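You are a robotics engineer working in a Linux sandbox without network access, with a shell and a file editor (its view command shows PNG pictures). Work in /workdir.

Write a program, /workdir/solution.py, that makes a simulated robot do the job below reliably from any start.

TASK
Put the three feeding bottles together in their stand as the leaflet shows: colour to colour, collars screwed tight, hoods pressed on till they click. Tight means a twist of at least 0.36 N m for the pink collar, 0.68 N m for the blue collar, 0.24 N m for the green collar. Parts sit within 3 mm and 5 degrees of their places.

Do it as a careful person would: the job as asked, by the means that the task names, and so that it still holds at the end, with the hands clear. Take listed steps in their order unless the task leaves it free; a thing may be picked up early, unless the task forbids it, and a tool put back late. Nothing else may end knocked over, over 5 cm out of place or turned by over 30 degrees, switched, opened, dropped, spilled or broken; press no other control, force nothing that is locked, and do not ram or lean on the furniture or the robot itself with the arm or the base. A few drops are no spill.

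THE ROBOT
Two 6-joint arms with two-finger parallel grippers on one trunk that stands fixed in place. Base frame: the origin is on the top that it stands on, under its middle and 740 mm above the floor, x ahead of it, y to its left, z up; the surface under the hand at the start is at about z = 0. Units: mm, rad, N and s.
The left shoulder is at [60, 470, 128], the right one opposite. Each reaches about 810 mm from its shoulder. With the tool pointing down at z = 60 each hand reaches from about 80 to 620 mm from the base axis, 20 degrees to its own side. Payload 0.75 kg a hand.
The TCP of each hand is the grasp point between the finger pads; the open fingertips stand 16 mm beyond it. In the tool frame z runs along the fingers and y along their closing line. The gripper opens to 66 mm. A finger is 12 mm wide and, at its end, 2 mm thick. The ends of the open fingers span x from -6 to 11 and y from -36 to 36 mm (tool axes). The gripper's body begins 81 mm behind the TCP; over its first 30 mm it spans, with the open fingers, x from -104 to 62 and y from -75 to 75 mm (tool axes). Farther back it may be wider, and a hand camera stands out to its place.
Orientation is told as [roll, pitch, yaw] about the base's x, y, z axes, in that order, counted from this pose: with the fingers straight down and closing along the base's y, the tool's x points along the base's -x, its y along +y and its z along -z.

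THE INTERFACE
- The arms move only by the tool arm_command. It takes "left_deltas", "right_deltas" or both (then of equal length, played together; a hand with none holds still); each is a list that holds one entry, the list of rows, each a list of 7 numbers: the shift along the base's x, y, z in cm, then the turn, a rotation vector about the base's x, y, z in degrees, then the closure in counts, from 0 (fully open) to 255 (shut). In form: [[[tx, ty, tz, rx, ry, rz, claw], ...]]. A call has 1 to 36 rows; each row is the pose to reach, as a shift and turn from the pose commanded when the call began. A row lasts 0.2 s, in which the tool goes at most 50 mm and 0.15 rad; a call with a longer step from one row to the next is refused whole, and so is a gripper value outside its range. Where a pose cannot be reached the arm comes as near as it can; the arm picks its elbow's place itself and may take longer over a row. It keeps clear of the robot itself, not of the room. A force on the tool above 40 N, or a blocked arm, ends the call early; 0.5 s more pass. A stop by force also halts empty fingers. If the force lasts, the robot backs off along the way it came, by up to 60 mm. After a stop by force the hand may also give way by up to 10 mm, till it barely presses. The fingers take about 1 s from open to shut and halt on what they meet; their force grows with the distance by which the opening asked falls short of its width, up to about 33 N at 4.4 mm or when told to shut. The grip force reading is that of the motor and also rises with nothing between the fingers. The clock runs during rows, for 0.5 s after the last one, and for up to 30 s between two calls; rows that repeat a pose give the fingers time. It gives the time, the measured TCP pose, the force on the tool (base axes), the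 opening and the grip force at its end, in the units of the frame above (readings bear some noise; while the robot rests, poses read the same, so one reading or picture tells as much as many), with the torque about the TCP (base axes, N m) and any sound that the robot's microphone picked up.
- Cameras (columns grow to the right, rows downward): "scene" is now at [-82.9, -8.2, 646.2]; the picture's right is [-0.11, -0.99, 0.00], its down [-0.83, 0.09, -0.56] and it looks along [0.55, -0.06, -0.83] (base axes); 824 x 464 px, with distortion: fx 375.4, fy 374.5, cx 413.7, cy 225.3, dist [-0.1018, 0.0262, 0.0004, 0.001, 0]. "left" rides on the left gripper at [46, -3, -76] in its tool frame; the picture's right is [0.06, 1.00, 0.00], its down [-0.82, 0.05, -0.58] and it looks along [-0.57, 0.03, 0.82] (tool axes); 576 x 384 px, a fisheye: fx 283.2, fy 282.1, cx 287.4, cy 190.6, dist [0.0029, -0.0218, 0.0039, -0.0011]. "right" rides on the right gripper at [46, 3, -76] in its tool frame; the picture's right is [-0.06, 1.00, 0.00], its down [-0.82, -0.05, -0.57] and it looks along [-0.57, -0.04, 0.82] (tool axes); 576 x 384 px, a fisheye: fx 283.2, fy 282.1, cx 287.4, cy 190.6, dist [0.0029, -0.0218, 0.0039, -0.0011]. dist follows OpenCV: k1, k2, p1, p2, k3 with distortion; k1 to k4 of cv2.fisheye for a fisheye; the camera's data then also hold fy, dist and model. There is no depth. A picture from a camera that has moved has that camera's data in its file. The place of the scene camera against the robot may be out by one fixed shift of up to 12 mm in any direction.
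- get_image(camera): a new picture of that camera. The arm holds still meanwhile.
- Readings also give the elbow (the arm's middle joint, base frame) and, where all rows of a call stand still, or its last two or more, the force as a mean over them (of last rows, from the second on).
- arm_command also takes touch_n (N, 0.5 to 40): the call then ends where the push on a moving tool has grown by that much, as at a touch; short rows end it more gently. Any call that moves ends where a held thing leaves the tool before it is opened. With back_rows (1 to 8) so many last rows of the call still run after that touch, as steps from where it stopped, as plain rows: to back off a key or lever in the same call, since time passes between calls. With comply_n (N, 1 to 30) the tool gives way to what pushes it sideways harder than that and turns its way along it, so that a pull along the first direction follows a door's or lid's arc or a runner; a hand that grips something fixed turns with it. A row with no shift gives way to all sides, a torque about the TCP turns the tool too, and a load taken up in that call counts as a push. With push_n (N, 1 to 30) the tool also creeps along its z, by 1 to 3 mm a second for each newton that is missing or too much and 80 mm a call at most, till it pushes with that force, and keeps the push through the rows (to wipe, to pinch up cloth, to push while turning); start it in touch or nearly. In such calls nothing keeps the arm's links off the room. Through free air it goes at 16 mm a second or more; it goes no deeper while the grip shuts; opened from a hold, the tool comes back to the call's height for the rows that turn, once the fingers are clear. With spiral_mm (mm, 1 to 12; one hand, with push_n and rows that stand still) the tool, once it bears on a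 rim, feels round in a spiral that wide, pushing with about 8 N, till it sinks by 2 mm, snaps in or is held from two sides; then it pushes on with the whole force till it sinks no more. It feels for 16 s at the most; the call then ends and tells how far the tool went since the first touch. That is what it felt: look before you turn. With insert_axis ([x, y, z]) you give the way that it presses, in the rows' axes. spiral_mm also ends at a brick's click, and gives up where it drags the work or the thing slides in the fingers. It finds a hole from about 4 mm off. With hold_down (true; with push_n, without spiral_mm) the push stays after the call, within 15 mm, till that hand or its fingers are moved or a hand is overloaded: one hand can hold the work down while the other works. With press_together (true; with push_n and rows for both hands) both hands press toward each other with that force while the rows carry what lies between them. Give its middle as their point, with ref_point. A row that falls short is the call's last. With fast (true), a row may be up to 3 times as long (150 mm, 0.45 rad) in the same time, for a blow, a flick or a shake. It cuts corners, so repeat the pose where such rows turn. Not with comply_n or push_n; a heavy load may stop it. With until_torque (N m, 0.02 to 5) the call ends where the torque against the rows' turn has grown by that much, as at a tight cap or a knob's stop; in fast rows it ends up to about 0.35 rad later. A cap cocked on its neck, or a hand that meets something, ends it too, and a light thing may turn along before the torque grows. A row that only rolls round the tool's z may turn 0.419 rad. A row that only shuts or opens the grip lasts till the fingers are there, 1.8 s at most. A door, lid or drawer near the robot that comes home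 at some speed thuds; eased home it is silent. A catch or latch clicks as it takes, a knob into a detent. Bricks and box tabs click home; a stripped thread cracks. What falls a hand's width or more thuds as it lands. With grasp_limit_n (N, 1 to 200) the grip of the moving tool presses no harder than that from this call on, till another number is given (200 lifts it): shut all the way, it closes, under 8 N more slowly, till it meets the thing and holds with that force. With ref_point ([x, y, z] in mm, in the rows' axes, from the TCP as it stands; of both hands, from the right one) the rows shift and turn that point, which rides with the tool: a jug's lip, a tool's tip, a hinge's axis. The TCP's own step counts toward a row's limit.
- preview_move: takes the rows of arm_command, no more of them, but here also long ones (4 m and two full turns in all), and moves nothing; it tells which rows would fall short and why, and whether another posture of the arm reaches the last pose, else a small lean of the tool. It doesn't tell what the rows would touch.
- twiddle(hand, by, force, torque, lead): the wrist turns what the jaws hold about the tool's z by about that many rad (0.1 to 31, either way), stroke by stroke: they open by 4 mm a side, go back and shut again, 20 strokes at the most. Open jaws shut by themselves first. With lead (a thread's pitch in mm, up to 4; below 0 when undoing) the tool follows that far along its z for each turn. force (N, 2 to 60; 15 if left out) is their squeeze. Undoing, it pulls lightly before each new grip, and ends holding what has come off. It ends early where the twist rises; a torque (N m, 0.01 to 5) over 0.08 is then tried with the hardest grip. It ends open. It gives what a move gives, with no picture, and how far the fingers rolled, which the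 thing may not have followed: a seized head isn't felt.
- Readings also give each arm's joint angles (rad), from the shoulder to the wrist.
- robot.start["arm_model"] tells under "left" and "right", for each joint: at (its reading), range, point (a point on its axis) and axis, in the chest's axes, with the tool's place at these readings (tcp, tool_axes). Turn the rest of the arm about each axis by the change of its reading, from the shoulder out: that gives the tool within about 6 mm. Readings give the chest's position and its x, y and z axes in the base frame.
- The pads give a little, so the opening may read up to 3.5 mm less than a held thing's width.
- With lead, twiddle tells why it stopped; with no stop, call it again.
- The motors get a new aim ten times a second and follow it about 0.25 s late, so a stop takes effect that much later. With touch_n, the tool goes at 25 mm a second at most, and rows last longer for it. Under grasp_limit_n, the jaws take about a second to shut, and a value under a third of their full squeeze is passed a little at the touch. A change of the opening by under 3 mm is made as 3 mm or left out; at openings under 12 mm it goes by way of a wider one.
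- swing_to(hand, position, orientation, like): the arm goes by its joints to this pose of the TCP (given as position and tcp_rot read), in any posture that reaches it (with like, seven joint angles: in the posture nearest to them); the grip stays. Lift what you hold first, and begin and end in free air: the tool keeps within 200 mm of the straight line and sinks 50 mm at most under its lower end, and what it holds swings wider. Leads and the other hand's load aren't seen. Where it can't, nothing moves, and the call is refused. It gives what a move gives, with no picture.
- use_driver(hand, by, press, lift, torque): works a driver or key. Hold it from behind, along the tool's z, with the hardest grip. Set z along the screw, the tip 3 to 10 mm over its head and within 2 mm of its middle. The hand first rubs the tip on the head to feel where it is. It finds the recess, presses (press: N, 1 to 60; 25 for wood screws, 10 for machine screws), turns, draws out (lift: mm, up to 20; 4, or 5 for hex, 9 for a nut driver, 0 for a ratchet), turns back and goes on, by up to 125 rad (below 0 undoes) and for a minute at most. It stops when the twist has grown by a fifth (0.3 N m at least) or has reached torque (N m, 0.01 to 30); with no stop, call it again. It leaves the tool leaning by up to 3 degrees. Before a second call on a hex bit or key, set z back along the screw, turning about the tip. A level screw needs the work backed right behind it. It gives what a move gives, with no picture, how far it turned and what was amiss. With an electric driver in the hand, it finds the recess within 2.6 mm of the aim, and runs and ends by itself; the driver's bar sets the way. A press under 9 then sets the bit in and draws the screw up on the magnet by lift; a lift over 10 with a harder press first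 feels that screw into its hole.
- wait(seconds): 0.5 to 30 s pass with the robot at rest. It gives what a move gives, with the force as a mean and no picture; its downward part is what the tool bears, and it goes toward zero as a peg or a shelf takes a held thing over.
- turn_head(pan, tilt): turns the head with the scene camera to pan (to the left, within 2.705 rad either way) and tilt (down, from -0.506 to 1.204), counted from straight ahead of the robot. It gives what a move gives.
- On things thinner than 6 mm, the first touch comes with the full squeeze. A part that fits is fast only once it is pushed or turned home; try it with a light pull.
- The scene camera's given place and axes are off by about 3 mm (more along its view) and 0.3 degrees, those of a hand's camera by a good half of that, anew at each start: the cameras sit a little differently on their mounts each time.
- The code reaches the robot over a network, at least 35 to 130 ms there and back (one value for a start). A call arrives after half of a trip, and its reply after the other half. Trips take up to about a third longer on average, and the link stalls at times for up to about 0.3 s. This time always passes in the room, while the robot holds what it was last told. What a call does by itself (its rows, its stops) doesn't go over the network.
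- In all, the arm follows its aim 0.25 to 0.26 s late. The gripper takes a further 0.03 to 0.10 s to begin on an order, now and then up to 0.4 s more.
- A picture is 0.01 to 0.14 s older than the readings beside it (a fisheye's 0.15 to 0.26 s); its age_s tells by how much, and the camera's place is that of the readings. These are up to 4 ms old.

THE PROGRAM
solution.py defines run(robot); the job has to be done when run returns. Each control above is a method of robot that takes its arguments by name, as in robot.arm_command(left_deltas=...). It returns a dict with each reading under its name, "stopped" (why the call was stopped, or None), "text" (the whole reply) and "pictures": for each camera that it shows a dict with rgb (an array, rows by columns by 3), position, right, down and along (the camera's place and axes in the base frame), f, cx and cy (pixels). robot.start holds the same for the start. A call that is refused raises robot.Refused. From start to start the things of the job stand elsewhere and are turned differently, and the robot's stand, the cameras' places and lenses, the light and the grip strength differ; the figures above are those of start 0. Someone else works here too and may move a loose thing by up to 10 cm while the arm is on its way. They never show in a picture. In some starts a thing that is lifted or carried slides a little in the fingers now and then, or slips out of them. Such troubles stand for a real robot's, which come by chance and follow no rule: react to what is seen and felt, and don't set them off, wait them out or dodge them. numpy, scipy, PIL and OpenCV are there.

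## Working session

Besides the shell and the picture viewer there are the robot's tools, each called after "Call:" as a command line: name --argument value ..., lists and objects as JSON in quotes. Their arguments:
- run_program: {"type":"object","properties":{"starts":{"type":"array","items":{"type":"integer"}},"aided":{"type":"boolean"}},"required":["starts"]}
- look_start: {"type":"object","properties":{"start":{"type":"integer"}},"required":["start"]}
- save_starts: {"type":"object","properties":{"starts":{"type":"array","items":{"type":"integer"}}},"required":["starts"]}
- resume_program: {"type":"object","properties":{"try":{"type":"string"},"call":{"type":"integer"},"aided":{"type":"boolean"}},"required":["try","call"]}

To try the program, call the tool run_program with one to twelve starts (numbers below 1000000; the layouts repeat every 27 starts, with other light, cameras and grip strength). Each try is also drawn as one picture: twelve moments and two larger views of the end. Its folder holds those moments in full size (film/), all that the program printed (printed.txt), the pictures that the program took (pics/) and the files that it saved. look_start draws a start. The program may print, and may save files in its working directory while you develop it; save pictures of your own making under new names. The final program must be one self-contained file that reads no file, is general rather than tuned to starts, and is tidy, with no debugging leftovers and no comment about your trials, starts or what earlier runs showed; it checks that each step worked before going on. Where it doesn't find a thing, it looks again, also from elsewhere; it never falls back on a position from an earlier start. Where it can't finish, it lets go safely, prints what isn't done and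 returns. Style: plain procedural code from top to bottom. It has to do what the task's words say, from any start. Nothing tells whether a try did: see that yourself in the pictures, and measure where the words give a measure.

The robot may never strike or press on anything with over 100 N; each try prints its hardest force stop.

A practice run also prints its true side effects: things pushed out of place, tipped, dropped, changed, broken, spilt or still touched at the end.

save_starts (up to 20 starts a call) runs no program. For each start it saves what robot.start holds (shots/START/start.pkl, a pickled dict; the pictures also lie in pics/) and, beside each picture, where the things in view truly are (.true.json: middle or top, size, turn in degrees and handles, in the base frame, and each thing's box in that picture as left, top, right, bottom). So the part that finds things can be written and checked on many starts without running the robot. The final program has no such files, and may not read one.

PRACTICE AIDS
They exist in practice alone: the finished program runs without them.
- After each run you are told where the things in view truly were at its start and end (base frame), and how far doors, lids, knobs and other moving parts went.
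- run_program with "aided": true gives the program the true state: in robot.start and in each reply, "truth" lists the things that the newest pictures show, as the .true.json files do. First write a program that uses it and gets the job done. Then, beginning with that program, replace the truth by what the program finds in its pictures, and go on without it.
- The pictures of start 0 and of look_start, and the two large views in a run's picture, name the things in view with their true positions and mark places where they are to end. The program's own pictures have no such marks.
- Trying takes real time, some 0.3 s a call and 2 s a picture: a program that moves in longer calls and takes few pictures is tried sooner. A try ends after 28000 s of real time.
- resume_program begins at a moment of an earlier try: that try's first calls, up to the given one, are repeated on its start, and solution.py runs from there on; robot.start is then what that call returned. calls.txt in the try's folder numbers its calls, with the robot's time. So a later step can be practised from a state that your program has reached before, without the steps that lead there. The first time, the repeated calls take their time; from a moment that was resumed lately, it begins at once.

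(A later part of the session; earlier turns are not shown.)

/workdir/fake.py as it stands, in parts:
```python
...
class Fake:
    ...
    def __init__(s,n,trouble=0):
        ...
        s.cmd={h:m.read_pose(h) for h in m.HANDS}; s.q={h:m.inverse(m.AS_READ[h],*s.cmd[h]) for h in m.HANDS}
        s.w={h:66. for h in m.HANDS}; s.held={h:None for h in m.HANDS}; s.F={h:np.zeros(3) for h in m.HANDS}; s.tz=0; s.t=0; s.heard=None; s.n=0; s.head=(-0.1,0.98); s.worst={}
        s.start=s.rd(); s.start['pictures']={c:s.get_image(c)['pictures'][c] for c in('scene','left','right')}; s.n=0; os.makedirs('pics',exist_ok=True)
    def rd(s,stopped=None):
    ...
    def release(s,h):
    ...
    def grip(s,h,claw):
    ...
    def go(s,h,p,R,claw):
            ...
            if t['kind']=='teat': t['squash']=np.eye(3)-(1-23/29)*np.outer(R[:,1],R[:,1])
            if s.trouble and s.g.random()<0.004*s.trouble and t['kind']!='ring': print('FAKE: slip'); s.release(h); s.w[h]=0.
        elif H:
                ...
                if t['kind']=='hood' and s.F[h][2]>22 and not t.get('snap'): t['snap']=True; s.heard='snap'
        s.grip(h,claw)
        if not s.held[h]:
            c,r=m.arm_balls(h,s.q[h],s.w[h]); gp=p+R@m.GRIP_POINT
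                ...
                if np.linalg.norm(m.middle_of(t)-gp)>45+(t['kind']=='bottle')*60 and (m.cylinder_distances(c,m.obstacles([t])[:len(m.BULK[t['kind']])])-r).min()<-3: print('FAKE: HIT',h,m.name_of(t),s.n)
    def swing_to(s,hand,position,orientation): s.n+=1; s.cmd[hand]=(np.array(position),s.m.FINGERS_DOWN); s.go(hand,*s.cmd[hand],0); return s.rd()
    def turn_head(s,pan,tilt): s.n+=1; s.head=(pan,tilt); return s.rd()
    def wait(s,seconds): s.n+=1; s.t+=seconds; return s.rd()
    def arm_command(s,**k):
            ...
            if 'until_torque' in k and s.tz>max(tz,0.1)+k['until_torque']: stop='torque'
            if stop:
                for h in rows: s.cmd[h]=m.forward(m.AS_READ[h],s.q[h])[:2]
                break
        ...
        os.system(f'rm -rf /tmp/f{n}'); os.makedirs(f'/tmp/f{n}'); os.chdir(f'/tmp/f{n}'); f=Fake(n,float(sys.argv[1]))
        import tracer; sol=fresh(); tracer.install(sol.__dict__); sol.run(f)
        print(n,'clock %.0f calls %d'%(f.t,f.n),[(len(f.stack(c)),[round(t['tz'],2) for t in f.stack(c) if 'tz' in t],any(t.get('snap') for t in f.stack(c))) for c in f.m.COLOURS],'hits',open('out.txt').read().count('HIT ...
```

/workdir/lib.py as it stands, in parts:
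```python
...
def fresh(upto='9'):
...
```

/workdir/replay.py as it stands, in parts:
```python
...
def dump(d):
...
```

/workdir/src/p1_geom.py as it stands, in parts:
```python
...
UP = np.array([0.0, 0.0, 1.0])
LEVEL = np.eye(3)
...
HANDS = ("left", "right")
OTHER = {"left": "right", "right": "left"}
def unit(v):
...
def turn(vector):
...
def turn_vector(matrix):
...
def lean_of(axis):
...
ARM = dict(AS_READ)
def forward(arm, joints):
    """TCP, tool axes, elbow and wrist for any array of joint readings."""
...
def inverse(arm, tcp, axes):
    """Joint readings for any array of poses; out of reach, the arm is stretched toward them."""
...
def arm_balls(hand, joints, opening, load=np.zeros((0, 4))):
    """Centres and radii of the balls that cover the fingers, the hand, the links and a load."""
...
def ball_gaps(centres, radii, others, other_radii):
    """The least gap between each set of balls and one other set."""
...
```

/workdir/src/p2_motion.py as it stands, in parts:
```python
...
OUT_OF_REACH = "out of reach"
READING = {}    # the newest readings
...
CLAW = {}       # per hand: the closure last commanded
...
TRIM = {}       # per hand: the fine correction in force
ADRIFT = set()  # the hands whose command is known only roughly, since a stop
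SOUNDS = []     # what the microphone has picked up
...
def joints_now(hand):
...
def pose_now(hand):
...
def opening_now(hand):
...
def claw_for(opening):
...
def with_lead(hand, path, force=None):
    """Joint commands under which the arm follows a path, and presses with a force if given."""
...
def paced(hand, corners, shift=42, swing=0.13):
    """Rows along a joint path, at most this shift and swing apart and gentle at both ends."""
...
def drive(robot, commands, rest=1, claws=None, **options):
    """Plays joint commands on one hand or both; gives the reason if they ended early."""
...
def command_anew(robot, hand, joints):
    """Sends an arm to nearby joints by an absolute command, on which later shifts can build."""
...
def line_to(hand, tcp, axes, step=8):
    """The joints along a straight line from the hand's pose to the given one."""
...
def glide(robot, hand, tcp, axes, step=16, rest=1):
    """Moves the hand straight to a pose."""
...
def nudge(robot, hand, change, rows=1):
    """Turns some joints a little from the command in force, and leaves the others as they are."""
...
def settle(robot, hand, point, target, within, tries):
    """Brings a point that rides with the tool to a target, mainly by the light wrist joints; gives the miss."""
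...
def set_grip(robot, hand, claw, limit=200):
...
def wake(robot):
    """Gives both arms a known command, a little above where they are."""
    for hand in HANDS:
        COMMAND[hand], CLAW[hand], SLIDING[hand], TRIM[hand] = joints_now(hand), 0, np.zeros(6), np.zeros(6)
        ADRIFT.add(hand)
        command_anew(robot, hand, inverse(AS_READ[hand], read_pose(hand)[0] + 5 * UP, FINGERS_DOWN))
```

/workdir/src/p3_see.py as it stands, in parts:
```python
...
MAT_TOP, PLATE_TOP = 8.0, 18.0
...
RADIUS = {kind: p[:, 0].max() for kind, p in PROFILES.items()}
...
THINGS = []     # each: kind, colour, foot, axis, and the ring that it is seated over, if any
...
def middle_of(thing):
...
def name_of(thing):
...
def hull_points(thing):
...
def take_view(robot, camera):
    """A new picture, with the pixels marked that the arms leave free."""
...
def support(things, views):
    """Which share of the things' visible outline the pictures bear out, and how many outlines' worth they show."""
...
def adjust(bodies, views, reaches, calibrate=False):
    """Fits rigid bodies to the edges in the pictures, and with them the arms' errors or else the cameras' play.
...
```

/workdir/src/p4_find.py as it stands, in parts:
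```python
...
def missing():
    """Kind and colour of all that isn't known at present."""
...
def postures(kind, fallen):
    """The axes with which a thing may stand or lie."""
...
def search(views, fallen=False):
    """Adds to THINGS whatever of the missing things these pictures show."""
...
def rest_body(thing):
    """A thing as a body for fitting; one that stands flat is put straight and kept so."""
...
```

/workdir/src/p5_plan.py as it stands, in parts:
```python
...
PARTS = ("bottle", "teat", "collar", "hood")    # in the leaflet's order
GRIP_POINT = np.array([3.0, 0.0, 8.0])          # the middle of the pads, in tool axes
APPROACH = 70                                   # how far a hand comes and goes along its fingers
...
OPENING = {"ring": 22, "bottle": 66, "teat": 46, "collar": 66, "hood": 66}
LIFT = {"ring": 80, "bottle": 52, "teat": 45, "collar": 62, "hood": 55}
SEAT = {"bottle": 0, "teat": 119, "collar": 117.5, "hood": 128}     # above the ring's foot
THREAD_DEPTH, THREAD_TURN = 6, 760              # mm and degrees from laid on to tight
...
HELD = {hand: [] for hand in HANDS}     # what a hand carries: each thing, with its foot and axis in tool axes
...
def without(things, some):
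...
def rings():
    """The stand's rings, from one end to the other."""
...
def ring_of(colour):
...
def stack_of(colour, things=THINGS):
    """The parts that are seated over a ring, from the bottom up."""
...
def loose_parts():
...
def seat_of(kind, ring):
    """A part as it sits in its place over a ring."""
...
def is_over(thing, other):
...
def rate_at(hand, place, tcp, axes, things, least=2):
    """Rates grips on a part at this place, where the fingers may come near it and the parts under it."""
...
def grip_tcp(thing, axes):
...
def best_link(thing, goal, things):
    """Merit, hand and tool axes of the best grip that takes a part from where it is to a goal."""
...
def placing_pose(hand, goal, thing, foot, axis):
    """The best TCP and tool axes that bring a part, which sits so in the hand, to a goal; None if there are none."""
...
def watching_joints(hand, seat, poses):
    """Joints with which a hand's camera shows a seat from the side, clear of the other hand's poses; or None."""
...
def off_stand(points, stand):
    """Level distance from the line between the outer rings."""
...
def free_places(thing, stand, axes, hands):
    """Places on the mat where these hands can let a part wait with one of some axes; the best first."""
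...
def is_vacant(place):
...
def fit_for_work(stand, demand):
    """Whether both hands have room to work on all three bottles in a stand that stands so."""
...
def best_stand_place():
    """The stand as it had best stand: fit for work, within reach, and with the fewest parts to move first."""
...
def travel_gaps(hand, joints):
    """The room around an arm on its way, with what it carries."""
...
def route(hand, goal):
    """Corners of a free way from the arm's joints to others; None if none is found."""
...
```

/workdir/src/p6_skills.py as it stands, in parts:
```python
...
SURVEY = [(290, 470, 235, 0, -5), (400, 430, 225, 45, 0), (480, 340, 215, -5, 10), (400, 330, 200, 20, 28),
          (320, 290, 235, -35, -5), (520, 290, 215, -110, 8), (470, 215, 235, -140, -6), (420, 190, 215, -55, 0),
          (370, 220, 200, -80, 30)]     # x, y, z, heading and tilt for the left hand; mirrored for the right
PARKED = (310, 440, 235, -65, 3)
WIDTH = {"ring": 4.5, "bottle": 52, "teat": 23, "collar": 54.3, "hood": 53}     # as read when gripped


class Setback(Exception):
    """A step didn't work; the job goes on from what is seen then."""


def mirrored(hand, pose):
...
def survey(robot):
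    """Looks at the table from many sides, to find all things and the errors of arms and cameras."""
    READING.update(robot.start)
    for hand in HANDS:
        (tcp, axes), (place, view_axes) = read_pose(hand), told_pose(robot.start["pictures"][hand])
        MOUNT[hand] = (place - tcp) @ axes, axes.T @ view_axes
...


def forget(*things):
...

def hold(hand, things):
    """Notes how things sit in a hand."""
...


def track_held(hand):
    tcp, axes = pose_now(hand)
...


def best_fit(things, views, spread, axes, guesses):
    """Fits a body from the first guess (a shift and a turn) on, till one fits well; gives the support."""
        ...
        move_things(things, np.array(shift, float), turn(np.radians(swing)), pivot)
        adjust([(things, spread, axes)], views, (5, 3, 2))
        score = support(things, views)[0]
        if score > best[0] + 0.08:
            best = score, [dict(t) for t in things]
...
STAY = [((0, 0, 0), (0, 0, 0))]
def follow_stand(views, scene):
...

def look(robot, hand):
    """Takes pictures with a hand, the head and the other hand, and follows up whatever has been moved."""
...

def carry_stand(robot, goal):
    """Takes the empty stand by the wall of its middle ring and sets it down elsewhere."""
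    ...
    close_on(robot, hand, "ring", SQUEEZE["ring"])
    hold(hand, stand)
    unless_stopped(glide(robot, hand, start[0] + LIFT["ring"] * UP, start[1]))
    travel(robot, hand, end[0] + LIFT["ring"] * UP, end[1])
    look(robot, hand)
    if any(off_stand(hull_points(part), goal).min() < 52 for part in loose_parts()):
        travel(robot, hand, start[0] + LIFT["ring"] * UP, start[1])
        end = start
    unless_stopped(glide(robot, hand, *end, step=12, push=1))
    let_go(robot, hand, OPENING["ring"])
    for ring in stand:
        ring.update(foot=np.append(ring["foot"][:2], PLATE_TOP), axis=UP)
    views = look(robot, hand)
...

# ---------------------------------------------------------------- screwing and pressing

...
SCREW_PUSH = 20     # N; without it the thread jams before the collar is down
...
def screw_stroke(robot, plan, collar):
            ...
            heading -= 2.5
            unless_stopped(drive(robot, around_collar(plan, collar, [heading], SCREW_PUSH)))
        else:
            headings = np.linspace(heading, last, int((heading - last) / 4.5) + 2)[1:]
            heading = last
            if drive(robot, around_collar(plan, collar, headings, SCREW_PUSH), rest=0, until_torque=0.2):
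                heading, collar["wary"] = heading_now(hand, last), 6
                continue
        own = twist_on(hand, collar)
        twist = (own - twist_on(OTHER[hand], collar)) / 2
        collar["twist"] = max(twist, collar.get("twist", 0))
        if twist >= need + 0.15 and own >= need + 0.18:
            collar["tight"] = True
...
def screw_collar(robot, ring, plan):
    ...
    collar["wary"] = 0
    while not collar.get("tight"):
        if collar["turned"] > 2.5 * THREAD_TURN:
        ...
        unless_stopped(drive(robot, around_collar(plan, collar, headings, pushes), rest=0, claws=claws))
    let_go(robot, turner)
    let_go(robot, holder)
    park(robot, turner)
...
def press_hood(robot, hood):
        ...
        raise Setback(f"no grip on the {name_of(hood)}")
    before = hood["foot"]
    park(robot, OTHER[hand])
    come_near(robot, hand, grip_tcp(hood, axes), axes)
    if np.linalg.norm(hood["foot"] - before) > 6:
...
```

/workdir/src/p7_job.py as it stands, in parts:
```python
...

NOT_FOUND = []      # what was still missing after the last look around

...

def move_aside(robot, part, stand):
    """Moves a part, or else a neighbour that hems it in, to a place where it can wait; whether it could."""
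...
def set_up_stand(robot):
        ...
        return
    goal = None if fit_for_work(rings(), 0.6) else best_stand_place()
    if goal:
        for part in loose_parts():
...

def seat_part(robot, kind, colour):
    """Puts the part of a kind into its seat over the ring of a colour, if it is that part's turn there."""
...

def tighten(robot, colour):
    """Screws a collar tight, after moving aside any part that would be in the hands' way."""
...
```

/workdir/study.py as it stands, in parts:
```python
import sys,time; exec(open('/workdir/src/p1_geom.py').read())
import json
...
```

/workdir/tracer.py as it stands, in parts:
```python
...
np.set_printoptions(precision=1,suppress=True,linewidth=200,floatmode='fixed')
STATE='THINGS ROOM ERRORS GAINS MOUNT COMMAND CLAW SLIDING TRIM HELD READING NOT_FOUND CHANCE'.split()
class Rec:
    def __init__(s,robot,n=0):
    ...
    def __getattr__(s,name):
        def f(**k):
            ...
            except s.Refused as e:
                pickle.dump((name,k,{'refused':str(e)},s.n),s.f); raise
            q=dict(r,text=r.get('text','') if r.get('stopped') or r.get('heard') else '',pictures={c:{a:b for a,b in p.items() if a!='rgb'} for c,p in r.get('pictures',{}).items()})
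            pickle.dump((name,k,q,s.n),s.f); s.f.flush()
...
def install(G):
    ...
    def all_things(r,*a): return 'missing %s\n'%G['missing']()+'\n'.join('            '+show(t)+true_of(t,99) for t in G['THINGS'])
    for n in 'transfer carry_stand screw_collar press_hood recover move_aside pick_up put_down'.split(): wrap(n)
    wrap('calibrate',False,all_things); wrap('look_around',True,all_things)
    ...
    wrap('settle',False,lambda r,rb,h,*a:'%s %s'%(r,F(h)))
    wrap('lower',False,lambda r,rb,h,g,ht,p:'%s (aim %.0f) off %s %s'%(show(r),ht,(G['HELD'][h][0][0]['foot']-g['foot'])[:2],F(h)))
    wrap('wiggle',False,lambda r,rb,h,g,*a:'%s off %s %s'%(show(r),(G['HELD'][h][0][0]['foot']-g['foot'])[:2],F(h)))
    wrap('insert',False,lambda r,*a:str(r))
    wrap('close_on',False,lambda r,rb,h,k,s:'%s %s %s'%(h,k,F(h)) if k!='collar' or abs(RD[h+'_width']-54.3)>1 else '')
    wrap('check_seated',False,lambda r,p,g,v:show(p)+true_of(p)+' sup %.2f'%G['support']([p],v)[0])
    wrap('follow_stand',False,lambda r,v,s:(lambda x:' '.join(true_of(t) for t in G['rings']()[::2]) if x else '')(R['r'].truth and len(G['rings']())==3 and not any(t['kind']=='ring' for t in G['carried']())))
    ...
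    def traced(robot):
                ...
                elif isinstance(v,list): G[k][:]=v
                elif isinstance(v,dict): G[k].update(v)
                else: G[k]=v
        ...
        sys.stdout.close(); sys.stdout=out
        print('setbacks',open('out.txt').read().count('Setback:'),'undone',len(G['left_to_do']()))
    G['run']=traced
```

```bash
cd /workdir
cat > /tmp/ed.py <<'EOF'
def sub(path, old, new, count=1):
    s=open(path).read()
    assert s.count(old)>=1, (path, old[:60])
    assert count!=1 or s.count(old)==1, (path, 'many', old[:60])
    open(path,'w').write(s.replace(old,new))
def between(path, a, b, new):
    s=open(path).read(); i=s.index(a); j=s.index(b,i) if b else len(s)
    open(path,'w').write(s[:i]+new+s[j:])
P1,P2,P3,P4,P5,P6,P7=['/workdir/src/'+n for n in 'p1_geom.py p2_motion.py p3_see.py p4_find.py p5_plan.py p6_skills.py p7_job.py'.split()]
EOF
cp /tmp/ed.py ed.py; python3 - <<'EOF'
from ed import *
between(P6,'def hold(hand, things):','def track_held(','''def as_held(thing, tcp, axes):
    return thing, (thing["foot"] - tcp) @ axes, thing["axis"] @ axes


def hold(hand, things):
    """Notes how things sit in a hand."""
    HELD[hand] = [as_held(thing, *pose_now(hand)) for thing in things]


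''')
sub(P6,'''        adjust([(things, spread, axes)], views, (5, 3, 2))
        score = support(things, views)[0]
''','''        trial = [dict(view) for view in views]
        adjust([(things, spread, axes)], trial, (5, 3, 2))
        score = support(things, trial)[0]
''')
between(P6,'def look(robot, hand):','def carry_stand(','''def fit_on_seat(part, views):
    """Fits a part that may sit in its seat, hang above it or be perched on it askew; gives the support."""
    catch = CATCH[part["kind"]] * UP
    askew = [(0.6 * catch, (12 * np.cos(a), 12 * np.sin(a), 0)) for a in np.arange(6) * np.pi / 3]
    return best_fit([part], views, [2, 2, 2, 3, 3, 0.1], LEVEL, STAY + [(catch, (0, 0, 0))] + askew)


def seek(views):
    """Looks for missing things, standing or fallen, on the table and on top of the stacks."""
    for ring in rings():
        for kind in PARTS[len(stack_of(ring["colour"])):][:1]:
            part = dict(seat_of(kind, ring), ring=None, unsure=True)
            if (kind, part["colour"]) in missing() and not any(is_over(t, ring) for t in loose_parts()):
                if fit_on_seat(part, views) > 0.55 and support([part], views)[1] > 0.2:
                    THINGS.append(part)
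    search(views, fallen=True)


def find_again(part, views):
    """Seeks a loose part afresh; gives it as it is found, and takes the finding out of THINGS again."""
    others = without(THINGS, [part])
    forget(part)
    seek(views)
    found = [t for t in without(THINGS, others) if name_of(t) == name_of(part)]
    nearest = sorted(found, key=lambda t: np.linalg.norm(middle_of(t) - middle_of(part)))[:1]
    forget(*nearest)
    THINGS.append(part)
    return nearest[0] if nearest else None


def look(robot, hand):
    """Takes pictures with a hand, the head and the other hand, and follows up whatever has been moved."""
    track_held(hand)
    views = [take_view(robot, camera) for camera in (hand, "scene", OTHER[hand])]
    views[1]["play"] = views[2]["play"] = 2.5
    follow_stand(views, views[1])
    for part in loose_parts():
        score, seen = support([part], views[1:2])
        if seen > 0.25 and score > 0.55:
            part["shown"] = True
        elif seen > 0.3 and score < 0.22 and part.get("shown") and support([part], views)[0] < 0.4:
            found = find_again(part, views)
            if found and np.linalg.norm(middle_of(found) - middle_of(part)) > 8:
                part.update(found)
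    return views


def refit(part, views):
    """Measures a loose part from close by."""
    spread = np.clip(rest_body(part)[1], [0, 0, 1.5, 0, 0, 0], [4, 4, 1.5, 3, 3, 3])
    score = best_fit([part], views, spread, LEVEL, STAY)
    if min(score, support([part], views[:1])[0]) < 0.42 or part.get("unsure"):
        found = find_again(part, views)
        if found:
            part.update(found, unsure=np.linalg.norm(middle_of(found) - views[0]["place"]) > 230)
        elif not (part.get("unsure") and score > 0.6):
            forget(part)
            raise Setback(f"the {name_of(part)} isn't where it was")


def check_hold(hand, view):
    """Measures how the carried part sits in the fingers, where it may have slid; whether the picture shows it."""
    part, axes = HELD[hand][0][0], pose_now(hand)[1]
    if opening_now(hand) < 0.4 * WIDTH[part["kind"]]:
        raise Setback(f"the {name_of(part)} has slipped out")
    guesses = STAY + [(-drop * UP, swing * axes[:, 1]) for drop, swing in
                      ((6, 0), (0, 12), (0, -12), (12, 0), (6, 14), (6, -14), (0, 26), (0, -26), (20, 0))]
    score = best_fit([part], [view], HELD_SPREAD, axes, guesses)
    hold(hand, [part])
    return score > 0.3


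def check_stack(colour, views):
    """Makes sure that what was last put over a ring is still there."""
    for top in stack_of(colour)[-1:]:
        score, seen = support([top], views)
        if seen > 0.6 and score < 0.2 and fit_on_seat(dict(top), views) < 0.4:
            forget(top)
            raise Setback(f"the {name_of(top)} has gone from its seat")


def seat_seen(part, colour, views, spread, axes):
    """Fits a part together with what it goes onto; gives its seat as these pictures show it."""
    base = without(stack_of(colour), [part]) or [ring_of(colour)]
    kept = [dict(thing) for thing in base]
    adjust([([part], spread, axes), (base, [3, 3, 2, 0.7, 0.7, 0.01], LEVEL)], [dict(v) for v in views], (4, 3, 2))
    seat = dict(seat_of(part["kind"], ring_of(colour)), foot=base[0]["foot"] + base[0]["axis"] * SEAT[part["kind"]])
    for thing, was in zip(base, kept):
        thing.update(was)
    return seat


def sits_in(part, seat, slack):
    """Whether a part is in its seat, going by the highest point of its rim."""
    off = part["foot"] - seat["foot"]
    rim = off[2] + RADIUS[part["kind"]] * np.radians(lean_of(part["axis"]))
    return off[2] > -7 and rim < SEATED[part["kind"]] + slack and np.linalg.norm(off[:2]) < 5 + slack


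def check_seated(part, colour, views):
    """Finds from pictures whether a part that is not held sits in its seat, and notes it if so."""
    seated = sits_in(part, seat_seen(part, colour, views, [2, 2, 2, 3, 3, 0.1], LEVEL), 0.8)
    part.update(seat_of(part["kind"], ring_of(colour)) if seated else {"ring": None})
    return seated


# ---------------------------------------------------------------- moving about

def unless_stopped(reason):
    if reason:
        raise Setback(reason)


def travel(robot, hand, tcp, axes, first_try=True):
    """Moves a hand to a pose by a free way, for which the other hand may have to give way."""
    goal, other = inverse(ARM[hand], tcp, axes), OTHER[hand]
    apart = ball_gaps(*arm_balls(hand, goal, 66), *arm_balls(other, joints_now(other), 60))
    corners = route(hand, goal) if apart > 3 else None
    if corners is None and first_try and not CLAW[other]:
        travel(robot, other, *mirrored(other, PARKED), False)
        return travel(robot, hand, tcp, axes, False)
    if corners is None:
        raise Setback(f"no free way for the {hand} arm")
    TRIM[hand], CLAW[hand] = np.zeros(6), CLAW[hand] if HELD[hand] else 0
    if hand in ADRIFT:
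        command_anew(robot, hand, joints_now(hand))
    unless_stopped(drive(robot, {hand: with_lead(hand, paced(hand, corners))}, rest=2))
    place, turned = pose_now(hand)
    if hand in ADRIFT or np.linalg.norm(place - tcp) > 8 or np.linalg.norm(turn_vector(turned @ axes.T)) > 0.045:
        command_anew(robot, hand, goal)
    if np.linalg.norm(pose_now(hand)[0] - tcp) > 25:
        raise Setback(f"the {hand} arm is held up")


def park(robot, hand):
    tcp, axes = mirrored(hand, PARKED)
    if np.linalg.norm(pose_now(hand)[0] - tcp) > 20:
        travel(robot, hand, tcp, axes)


def stand_by(robot, hand, goal, poses):
    """Keeps a hand clear of some poses of the other; it watches what is put on top of a bottle."""
    joints = watching_joints(hand, goal, poses) if goal["ring"] and goal["kind"] != "bottle" else None
    if joints is None:
        park(robot, hand)
    elif np.abs(joints - joints_now(hand)).max() > 0.03:
        travel(robot, hand, *forward(ARM[hand], joints)[:2])


def come_near(robot, hand, tcp, axes):
    """Brings a hand to where its approach to a pose begins, and looks from there."""
    travel(robot, hand, tcp - APPROACH * axes[:, 2], axes)
    return look(robot, hand)


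def reach_in(robot, hand, tcp, axes, opening):
    CLAW[hand] = claw_for(opening)
    unless_stopped(glide(robot, hand, tcp, axes, rest=0))
    if np.linalg.norm(settle(robot, hand, GRIP_POINT, tcp + axes @ GRIP_POINT, 1.6, 2)) > 7:
        raise Setback(f"something is in the {hand} hand's way")


def close_on(robot, hand, kind, squeeze):
    set_grip(robot, hand, 255, squeeze)
    if abs(opening_now(hand) - WIDTH[kind]) > (4 if kind == "teat" else 3):
        set_grip(robot, hand, 255, squeeze)
    if abs(opening_now(hand) - WIDTH[kind]) > (7 if kind == "teat" else 3.5):
        raise Setback(f"the {hand} hand didn't get hold of the {kind}")


def let_go(robot, hand, opening=66):
    """Opens a hand and draws it back along its fingers."""
    track_held(hand)
    for thing, _, _ in HELD[hand]:
        thing.pop("squash", None)
    HELD[hand] = []
    set_grip(robot, hand, claw_for(opening))
    tcp, axes = pose_now(hand)
    glide(robot, hand, tcp - APPROACH * axes[:, 2] + 2 * UP, axes)


def lift(robot, hand, height):
    tcp, axes = pose_now(hand)
    unless_stopped(glide(robot, hand, tcp + height * UP, axes))
    track_held(hand)


# ---------------------------------------------------------------- handling things

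def pick_up(robot, hand, part, axes):
    """Takes a loose part, from where the approach begins, and lifts it."""
    reach_in(robot, hand, grip_tcp(part, axes), axes, OPENING[part["kind"]])
    part["from"] = {key: part[key] for key in ("kind", "colour", "foot", "axis", "ring")}
    close_on(robot, hand, part["kind"], SQUEEZE[part["kind"]])
    tcp, axes = pose_now(hand)
    part["foot"] = part["foot"] + axes[:, 1] * ((tcp - grip_tcp(part, axes)) @ axes[:, 1])
    hold(hand, [part])
    lift(robot, hand, LIFT[part["kind"]])
    check_hold(hand, take_view(robot, hand))


def sight(robot, hand, goal):
    """Measures the carried part against its goal; gives the goal as it now is."""
    views = look(robot, hand)
    part, seen = HELD[hand][0][0], check_hold(hand, views[0])
    if not goal["ring"]:
        return goal
    if not seen:
        raise Setback(f"can't see how the {name_of(part)} sits in the hand")
    if part["foot"][2] > goal["foot"][2] + 30:
        check_stack(goal["ring"], views)
    seat = seat_seen(part, goal["ring"], views, HELD_SPREAD, pose_now(hand)[1])
    hold(hand, [part])
    return seat


def is_lined_up(part, goal):
    return np.linalg.norm((part["foot"] - goal["foot"])[:2]) < 10 and part["axis"] @ goal["axis"] > 0.99


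def hover_over(robot, hand, goal):
    """Carries the part to above its goal, also if the stand is moved meanwhile; gives the goal as it then is."""
    for _ in range(4):
        pose = placing_pose(hand, goal, *HELD[hand][0])
        if pose is None:
            break
        stand_by(robot, OTHER[hand], goal, [pose])
        travel(robot, hand, pose[0] + LIFT[goal["kind"]] * UP, pose[1])
        goal = sight(robot, hand, goal)
        if is_lined_up(HELD[hand][0][0], goal):
            return goal
    raise Setback(f"can't bring the {goal['kind']} to its place")


def line_up(robot, hand, goal, height):
    """Brings the carried part, straight, to a height over its goal; gives the tool axes for that."""
    _, foot, axis = HELD[hand][0]
    axes = pose_now(hand)[1]
    axes = turn(np.cross(axes @ axis, goal["axis"])) @ axes
    unless_stopped(glide(robot, hand, goal["foot"] + height * UP - axes @ foot, axes, step=12, rest=0))
    return axes


def lower(robot, hand, goal, height):
    """Lowers the carried part straight down to a height over its goal; gives the height that it comes to."""
    track_held(hand)
    part, (tcp, axes) = HELD[hand][0][0], pose_now(hand)
    drop = part["foot"][2] - goal["foot"][2] - height
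    change = inverse(ARM[hand], tcp - drop * UP, axes) - inverse(ARM[hand], tcp, axes)
    unless_stopped(nudge(robot, hand, change, int(abs(drop) / 4) + 1))
    track_held(hand)
    return part["foot"][2] - goal["foot"][2]


def wiggle(robot, hand, seat, axes, radius):
    """Circles with a part that hangs on a rim, pressing lightly; gives the height that it comes to."""
    part, foot, _ = HELD[hand][0]
    angles = np.arange(1, 12) * np.pi / 4
    circle = np.column_stack([np.cos(angles), np.sin(angles), 0 * angles]) * np.r_[0.6, [1] * 8, 0.6, 0][:, None]
    centre = np.append(seat["foot"][:2], max(part["foot"][2] - 3, seat["foot"][2]))
    path = inverse(ARM[hand], centre + radius * circle - axes @ foot, axes)
    unless_stopped(drive(robot, {hand: with_lead(hand, path, -2.5 * UP)}))
    track_held(hand)
    return part["foot"][2] - seat["foot"][2]


def insert(robot, hand, seat):
    """One try at sliding the carried part down into its seat."""
    catch = CATCH[seat["kind"]]
    axes = line_up(robot, hand, seat, catch + 5)
    settle(robot, hand, HELD[hand][0][1], seat["foot"] + (catch + 5) * UP, 0.8, 3)
    if catch > 8:
        height = lower(robot, hand, seat, catch - 8)
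        for radius in (2, 3.5):
            if height > catch - 3.2:
                height = wiggle(robot, hand, seat, axes, radius)
        if height > catch - 3.2 or height < 1.5:
            return
    lower(robot, hand, seat, -2)


def put_in(robot, hand, seat):
    """Puts the carried part into its seat, and lets go once the pictures show that it is in."""
    part, colour = HELD[hand][0][0], seat["ring"]
    seat = hover_over(robot, hand, seat)
    SOUNDS.clear()
    for attempt in range(7):
        insert(robot, hand, seat)
        seat = sight(robot, hand, seat)
        part["clicked"] = part["kind"] == "hood" and heard_click()
        if part["clicked"] or sits_in(part, seat, 0.35 * attempt):
            break
        if attempt % 3 == 2 or not is_lined_up(part, seat):
            lift(robot, hand, LIFT[part["kind"]] - 10)
            seat = hover_over(robot, hand, seat)
    else:
        raise Setback(f"the {name_of(part)} doesn't go into its seat")
    let_go(robot, hand, OPENING[part["kind"]])
    part.update(seat_of(part["kind"], ring_of(colour)), shown=False)
    views = look(robot, hand)
    if not part["clicked"] and fit_on_seat(part, views) < 0.3:
        forget(part)
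        raise Setback(f"the {name_of(part)} isn't on its seat")
    if not part["clicked"] and not check_seated(part, colour, views):
        raise Setback(f"the {name_of(part)} doesn't sit right")


def put_down(robot, hand, place):
    """Sets the carried part down on the table."""
    part = HELD[hand][0][0]
    hover_over(robot, hand, place)
    if not is_vacant(place):
        raise Setback("something lies where the part was to go")
    line_up(robot, hand, place, 3)
    lower(robot, hand, place, -2)
    let_go(robot, hand, OPENING[part["kind"]])
    part.update(place, shown=False)
    refit(part, look(robot, hand))


def transfer(robot, part, goal):
    """Brings a loose part to a place on the table or into its seat."""
    _, hand, axes = best_link(part, goal, THINGS)
    tcp, axis = grip_tcp(part, axes), part["axis"]
    placing = placing_pose(hand, goal, *as_held(part, tcp, axes))
    stand_by(robot, OTHER[hand], goal, [(tcp, axes)] + ([placing] if placing else []))
    views = come_near(robot, hand, tcp, axes)
    refit(part, views)
    if goal["ring"] and is_over(part, goal) and check_seated(part, goal["ring"], views):
        return
    axes = turn(np.cross(axis, part["axis"])) @ axes
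    moved = np.linalg.norm(grip_tcp(part, axes) - tcp) > 8 or axis @ part["axis"] < 0.95
    if moved or not rate_at(hand, part, grip_tcp(part, axes)[None], axes[None], THINGS, -1).any():
        raise Setback(f"the {name_of(part)} needs another grip")
    pick_up(robot, hand, part, axes)
    (put_in if goal["ring"] else put_down)(robot, hand, goal)


def set_stand_down(robot, hand, tcp, axes):
    stand = rings()
    unless_stopped(glide(robot, hand, tcp - 2 * UP, axes, step=12))
    let_go(robot, hand, OPENING["ring"])
    for ring in stand:
        ring.update(foot=np.append(ring["foot"][:2], PLATE_TOP), axis=UP, carried=True)
    views = look(robot, hand)
    adjust([rest_body(ring) for ring in stand], views, (3, 2))


''')
between(P6,'''    hold(hand, stand)
    unless_stopped(glide(robot, hand, start[0] + LIFT''','''# ---------------------------------------------------------------- screwing''','''    hold(hand, stand)
    stand[0]["from"] = start
    unless_stopped(glide(robot, hand, start[0] + LIFT["ring"] * UP, start[1], rest=0))
    travel(robot, hand, end[0] + LIFT["ring"] * UP, end[1])
    look(robot, hand)
    if any(off_stand(hull_points(part), goal).min() < 52 for part in loose_parts()):
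        raise Setback("something lies where the stand was to go")
    set_stand_down(robot, hand, *end)


''')
sub(P6,'''"collar": 54.3, "hood": 53}     # as read when gripped
''','''"collar": 54.3, "hood": 53}     # as read when gripped
SQUEEZE = {"ring": 200, "bottle": 200, "teat": 12, "collar": 200, "hood": 22}
CATCH = {"bottle": 22, "teat": 6, "collar": 10.5, "hood": 6}        # how far over its seat a part can hang up
SEATED = {"bottle": 9, "teat": 4.5, "collar": 6.5, "hood": 3.6}     # how high its rim may seem when it is in
HELD_SPREAD = [2.2, 0.7, 2.2, 0.7, 2.5, 0.7]    # a held part can slide along the pads and swing between them
''')
# screwing
sub(P6,'''            headings = np.linspace(heading, last, int((heading - last) / 4.5) + 2)[1:]
            heading = last
            if drive(robot, around_collar(plan, collar, headings, SCREW_PUSH), rest=0, until_torque=0.2):
                heading, collar["wary"] = heading_now(hand, last), 6
                continue
''','''            pace = 7.5 if collar["turned"] + plan["stroke"] < 0.85 * THREAD_TURN else 4.5
            headings = np.linspace(heading, last, int((heading - last) / pace) + 2)[1:]
            reason = drive(robot, around_collar(plan, collar, headings, SCREW_PUSH), rest=0, until_torque=0.2)
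            heading = heading_now(hand, last) if reason else last
            if reason == OUT_OF_REACH:
                break
            if reason:
                collar["wary"] = 6
                continue
''')
sub(P6,'''            unless_stopped(drive(robot, around_collar(plan, collar, [heading], SCREW_PUSH)))
''','''            if drive(robot, around_collar(plan, collar, [heading], SCREW_PUSH)):
                return heading_now(hand, heading)
''')
sub(P6,'''        collar["twist"] = max(twist, collar.get("twist", 0))
''','')
between(P6,'''    while not collar.get("tight"):''','''    let_go(robot, turner)
    let_go(robot, holder)''','''    for _ in range(int(2 * THREAD_TURN / plan["stroke"]) + 2):
        close_on(robot, turner, "collar", 200)
        heading = screw_stroke(robot, plan, collar)
        collar["turned"] += plan["first"] - heading_now(turner, heading)
        sunk = THREAD_DEPTH * np.clip(collar["turned"] / THREAD_TURN, 0, 1)
        collar["foot"] = np.append(collar["foot"][:2], ring["foot"][2] + SEAT["collar"] - sunk)
        heading -= 2 * bool(collar["wary"])
        back = np.linspace(heading, plan["first"], int(abs(plan["first"] - heading) / 7.5) + 2)[1:]
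        headings = [heading] * 5 + ([] if collar.get("tight") else list(back))
        pushes, claws = np.zeros(len(headings)), np.zeros(len(headings))
        pushes[0], claws[:2] = SCREW_PUSH / 2, 255
        unless_stopped(drive(robot, around_collar(plan, collar, headings, pushes), rest=0, claws=claws))
        if collar.get("tight"):
            break
        if turner in ADRIFT:
            command_anew(robot, turner, inverse(ARM[turner], grip_tcp(collar, axes), axes))
    else:
        raise Setback(f"the {name_of(collar)} doesn't get tight")
''')
sub(P6,'''    before = hood["foot"]
    park(robot, OTHER[hand])
''','''    before = hood["foot"]
    stand_by(robot, OTHER[hand], hood, [(grip_tcp(hood, axes), axes)])
''')
sub(P6,'''    READING.update(robot.start)
    for hand in HANDS:
        (tcp''','''    READING.update(robot.start)
    for hand in HANDS:
        (tcp''')

between(P7,'NOT_FOUND = []','def move_aside(','''TIME_ALLOWED = 2400     # s
NOT_FOUND = []          # what was still missing after the last look around


def look_around(robot):
    """Looks for what is missing, with the head and then from place after place with the hands."""
    for hand in HANDS:
        park(robot, hand)
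    views = [take_view(robot, camera) for camera in ("scene",) + HANDS]
    seek(views)
    for i, hand in product((4, 7, 2, 5, 1, 0, 3, 6), HANDS):
        pose = mirrored(hand, SURVEY[i])
        if missing() and travel_gaps(hand, inverse(ARM[hand], *pose)) > 15:
            travel(robot, hand, *pose)
            views = views[:1] + views[-2:] + [take_view(robot, hand)]
            seek(views[::-1])
    NOT_FOUND[:] = missing()


def put_back(robot, hand):
    """Sets down what a hand holds, where it came from or at another free place; or notes that it has slipped out."""
    held = [thing for thing, _, _ in HELD[hand]]
    part, kind = held[0], held[0]["kind"]
    set_grip(robot, hand, 255, SQUEEZE[kind])
    if opening_now(hand) < 0.4 * WIDTH[kind]:
        HELD[hand] = []
        part.pop("squash", None)
        forget(*held)
        READING.update(robot.wait(seconds=2))
        return
    if travel_gaps(hand, joints_now(hand)) < 5:
        lift(robot, hand, LIFT[kind] - 10)
    if kind == "ring":
        travel(robot, hand, part["from"][0] + LIFT[kind] * UP, part["from"][1])
        return set_stand_down(robot, hand, *part["from"])
    check_hold(hand, take_view(robot, hand))
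    lying = postures(kind, True)[2::3]
    for axes in ([UP], [unit(UP + 0.16 * axis) for axis in lying], lying):
        for place in [part["from"]] + free_places(part, rings(), axes, [hand]):
            if is_vacant(place) and placing_pose(hand, place, *HELD[hand][0]):
                return put_down(robot, hand, place)


def recover(robot, hand):
    """Frees a hand after a setback; what can't be put back is let down as far as there is room."""
    for _ in range(3):
        if HELD[hand]:
            attempt(robot, put_back, hand)
    if HELD[hand]:
        tcp, axes = pose_now(hand)
        path = line_to(hand, tcp * [1, 1, 0], axes, 2)
        free = np.cumprod(travel_gaps(hand, path) > 0).sum()
        drive(robot, {hand: with_lead(hand, paced(hand, path[:max(free, 2)], 8))})
        forget(*[thing for thing, _, _ in HELD[hand]])
    if CLAW[hand] > 0 or travel_gaps(hand, joints_now(hand)) < 5:
        let_go(robot, hand, min(opening_now(hand) + 20, 66))


def attempt(robot, step, *arguments):
    """Carries out a step; whether it went without a setback."""
    try:
        step(robot, *arguments)
        return True
    except Exception as setback:
        print("Setback:", setback)
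        return False


def persist(robot, step, *arguments):
    """Carries out a step once all things have been looked for, and tries again after setbacks."""
    for _ in range(7):
        if READING["clock"] > TIME_ALLOWED:
            return
        searched = missing() == NOT_FOUND or attempt(robot, look_around)
        if searched and (len(rings()) < 3 or attempt(robot, step, *arguments)):
            return
        for hand in sorted(HANDS, key=lambda h: -pose_now(h)[0][2]):
            attempt(robot, recover, hand)


''')
sub(P7,'''    goal = None if fit_for_work(rings(), 0.6) else best_stand_place()
''','''    goal = None if fit_for_work(rings(), 0.6 if rings()[0].get("carried") else 1) else best_stand_place()
''')
between(P7,'def seat_part(','def tighten(','''def part_for(seat):
    """The loose part that had best go to a seat; the teats are shared out among the bottles that lack one."""
    parts = [t for t in loose_parts() if name_of(t) == name_of(seat)]
    if len(parts) < 2:
        return parts[0] if parts else None
    seats = [seat] + [seat_of("teat", ring) for ring in rings()
                      if ring["colour"] != seat["ring"] and len(stack_of(ring["colour"])) < 2]
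    worth = [[np.log1p(best_link(part, s, THINGS)[0]) + 9 * is_over(part, s) for part in parts] for s in seats[:len(parts)]]
    part = parts[linear_sum_assignment(worth, maximize=True)[1][0]]
    part["for"] = seat["ring"]
    return part


def seat_part(robot, kind, colour):
    """Puts the part of a kind into its seat over the ring of a colour, if it is that part's turn there."""
    stack = stack_of(colour)
    if len(stack) != PARTS.index(kind) or (kind == "hood" and not stack[2].get("tight")):
        return
    for _ in range(4):
        seat = seat_of(kind, ring_of(colour))
        part = part_for(seat)
        if part and best_link(part, seat, THINGS)[0] > 0:
            return transfer(robot, part, seat)
        if not part or not move_aside(robot, part, rings()):
            return


''')
sub(P7,'''    for hand in HANDS:
        persist(robot, park, hand)
''','''    for hand in HANDS * 2:
        attempt(robot, park, hand)
''')
# fake
sub('fake.py',"def swing_to(s,hand,position,orientation): s.n+=1; s.cmd[hand]=(np.array(position),s.m.FINGERS_DOWN); s.go(hand,*s.cmd[hand],0); return s.rd()",
"def swing_to(s,hand,position,orientation,like): s.n+=1; s.t+=0.8; assert len(like)==7; s.cmd[hand]=(np.array(position),Rotation.from_euler('xyz',orientation).as_matrix()@s.m.FINGERS_DOWN); s.go(hand,*s.cmd[hand],s.claw[hand]); return s.rd()")
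sub('fake.py',"s.w={h:66. for h in m.HANDS};","s.w={h:66. for h in m.HANDS}; s.claw={h:0 for h in m.HANDS};")
sub('fake.py',"        s.grip(h,claw)\n","        s.grip(h,claw); s.claw[h]=claw\n")
sub('fake.py',"for h in rows: s.cmd[h]=m.forward","for h in m.HANDS: s.cmd[h]=m.forward")
sub('fake.py',"print('FAKE: slip'); s.release(h); s.w[h]=0.","print('FAKE: slip'); s.release(h); s.w[h]=0.; s.slipped=True")
sub('fake.py',"            if stop:\n","            if s.__dict__.pop('slipped',0): stop='the held thing left the tool'\n            if stop:\n")
sub('fake.py',"import tracer; sol=fresh();","import tracer; sol=fresh(); sol.LIMIT=9999;")
# tracer
t='tracer.py'
sub(t,"HELD READING NOT_FOUND","HELD READING ADRIFT NOT_FOUND")
sub(t,"elif isinstance(v,dict): G[k].update(v)","elif isinstance(v,(dict,set)): G[k].update(v)")
sub(t,"text=r.get('text','') if r.get('stopped') or r.get('heard') else ''","text=r.get('text','') if r.get('stopped') or r.get('heard') or odd else ''")
sub(t,"            q=dict(r,text","            odd=[k for k in r if k not in KNOWN and not k.startswith(('left_','right_'))]\n            if odd or 'out of reach' in r.get('text',''): print('      ? %d %s %s'%(s.n,name,[(k,str(r[k])[:150]) for k in odd]),[l[:200] for l in r.get('text','').split('\\n') if 'reach' in l])\n            q=dict(r,text")
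sub(t,"class Rec:","KNOWN={'stopped','text','clock','truth','pictures','arm_model','heard','chest position','chest axes','head pan, tilt'}\nclass Rec:")
sub(t,"pickle.dump((name,k,{'refused':str(e)},s.n),s.f); raise","pickle.dump((name,k,{'refused':str(e)},s.n),s.f); print('      ? %d refused %s %s'%(s.n,name,str(e)[:200])); raise")
sub(t,"'transfer carry_stand screw_collar press_hood recover move_aside pick_up put_down'","'transfer carry_stand screw_collar press_hood put_back move_aside pick_up put_down put_in'")
between(t,"    wrap('lower'","    wrap('close_on'",'''    wrap('lower',False,lambda r,rb,h,g,ht:'%s (aim %.0f) off %s %s'%(show(r),ht,(G['HELD'][h][0][0]['foot']-g['foot'])[:2],F(h)) if G['HELD'][h] else '')
    wrap('wiggle',False,lambda r,rb,h,g,*a:'%s off %s %s'%(show(r),(G['HELD'][h][0][0]['foot']-g['foot'])[:2],F(h)))
    wrap('seat_seen',False,lambda r,p,c,v,*a:'' if r is None else 'off %s lean %.1f seat-nominal %s sup %s%s'%(p['foot']-r['foot'],G['lean_of'](p['axis']),r['foot']-G['seat_of'](p['kind'],G['ring_of'](c))['foot'],' '.join('%.2f/%.1f'%G['support']([p],[u]) for u in v),true_of(p)))
    wrap('command_anew',False,lambda r,rb,h,q:'%s off %s'%(h,G['pose_now'](h)[0]-G['forward'](G['ARM'][h],q)[0]))
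    wrap('watching_joints',False,lambda r,h,*a:'none' if r is None else '' if np.abs(r-G['joints_now'](h)).max()<0.03 else '%s %s %s'%(h,G['forward'](G['ARM'][h],r)[0],show(G['forward'](G['ARM'][h],r)[1])))
    wrap('find_again',False,lambda r,p,v:show(p)+' => '+(show(r)+true_of(r) if r else 'none'))
    attempt=G['attempt']
    def noting(robot,step,*a):
        def f(robot,*a):
            try: step(robot,*a)
            except (G['Setback'],robot.Refused): raise
            except Exception: print('BUG',traceback.format_exc()); raise
        return attempt(robot,f,*a)
    G['attempt']=noting
    G['TIME_ALLOWED']=G.get('LIMIT',1300)
''')
sub(t,"wrap('check_seated',False,lambda r,p,g,v:show(p)+true_of(p)+' sup %.2f'%G['support']([p],v)[0])","wrap('check_seated',False,lambda r,p,g,v:str(r))")
sub(t,"print('setbacks',open('out.txt').read().count('Setback:'),","print('setbacks',open('out.txt').read().count('Setback:'),'bugs',open('out.txt').read().count('BUG'),")
EOF
sh build.sh dev; export OMP_NUM_THREADS=1; (timeout 500 python3 fake.py 0 0 2 3 &  timeout 500 python3 fake.py 0 1 4 10; wait) 2>&1 | tail -20
```

```text
2148 solution.py
setbacks 0 bugs 0 undone 0
0 clock 677 calls 550 [(4, [np.float64(0.78)], True), (4, [np.float64(1.01)], True), (4, [np.float64(0.7)], True)] hits 0
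setbacks 0 bugs 0 undone 0
1 clock 711 calls 578 [(4, [np.float64(0.71)], True), (4, [np.float64(0.93)], True), (4, [np.float64(0.59)], True)] hits 0
setbacks 0 bugs 0 undone 0
2 clock 723 calls 581 [(4, [np.float64(0.73)], True), (4, [np.float64(1.01)], True), (4, [np.float64(0.72)], True)] hits 0
setbacks 0 bugs 0 undone 0
4 clock 716 calls 581 [(4, [np.float64(0.81)], True), (4, [np.float64(1.0)], True), (4, [np.float64(0.74)], True)] hits 0
setbacks 0 bugs 0 undone 0
3 clock 698 calls 556 [(4, [np.float64(0.81)], True), (4, [np.float64(1.05)], True), (4, [np.float64(0.75)], True)] hits 0
setbacks 0 bugs 0 undone 0
10 clock 712 calls 573 [(4, [np.float64(0.71)], True), (4, [np.float64(1.02)], True), (4, [np.float64(0.73)], True)] hits 0
```

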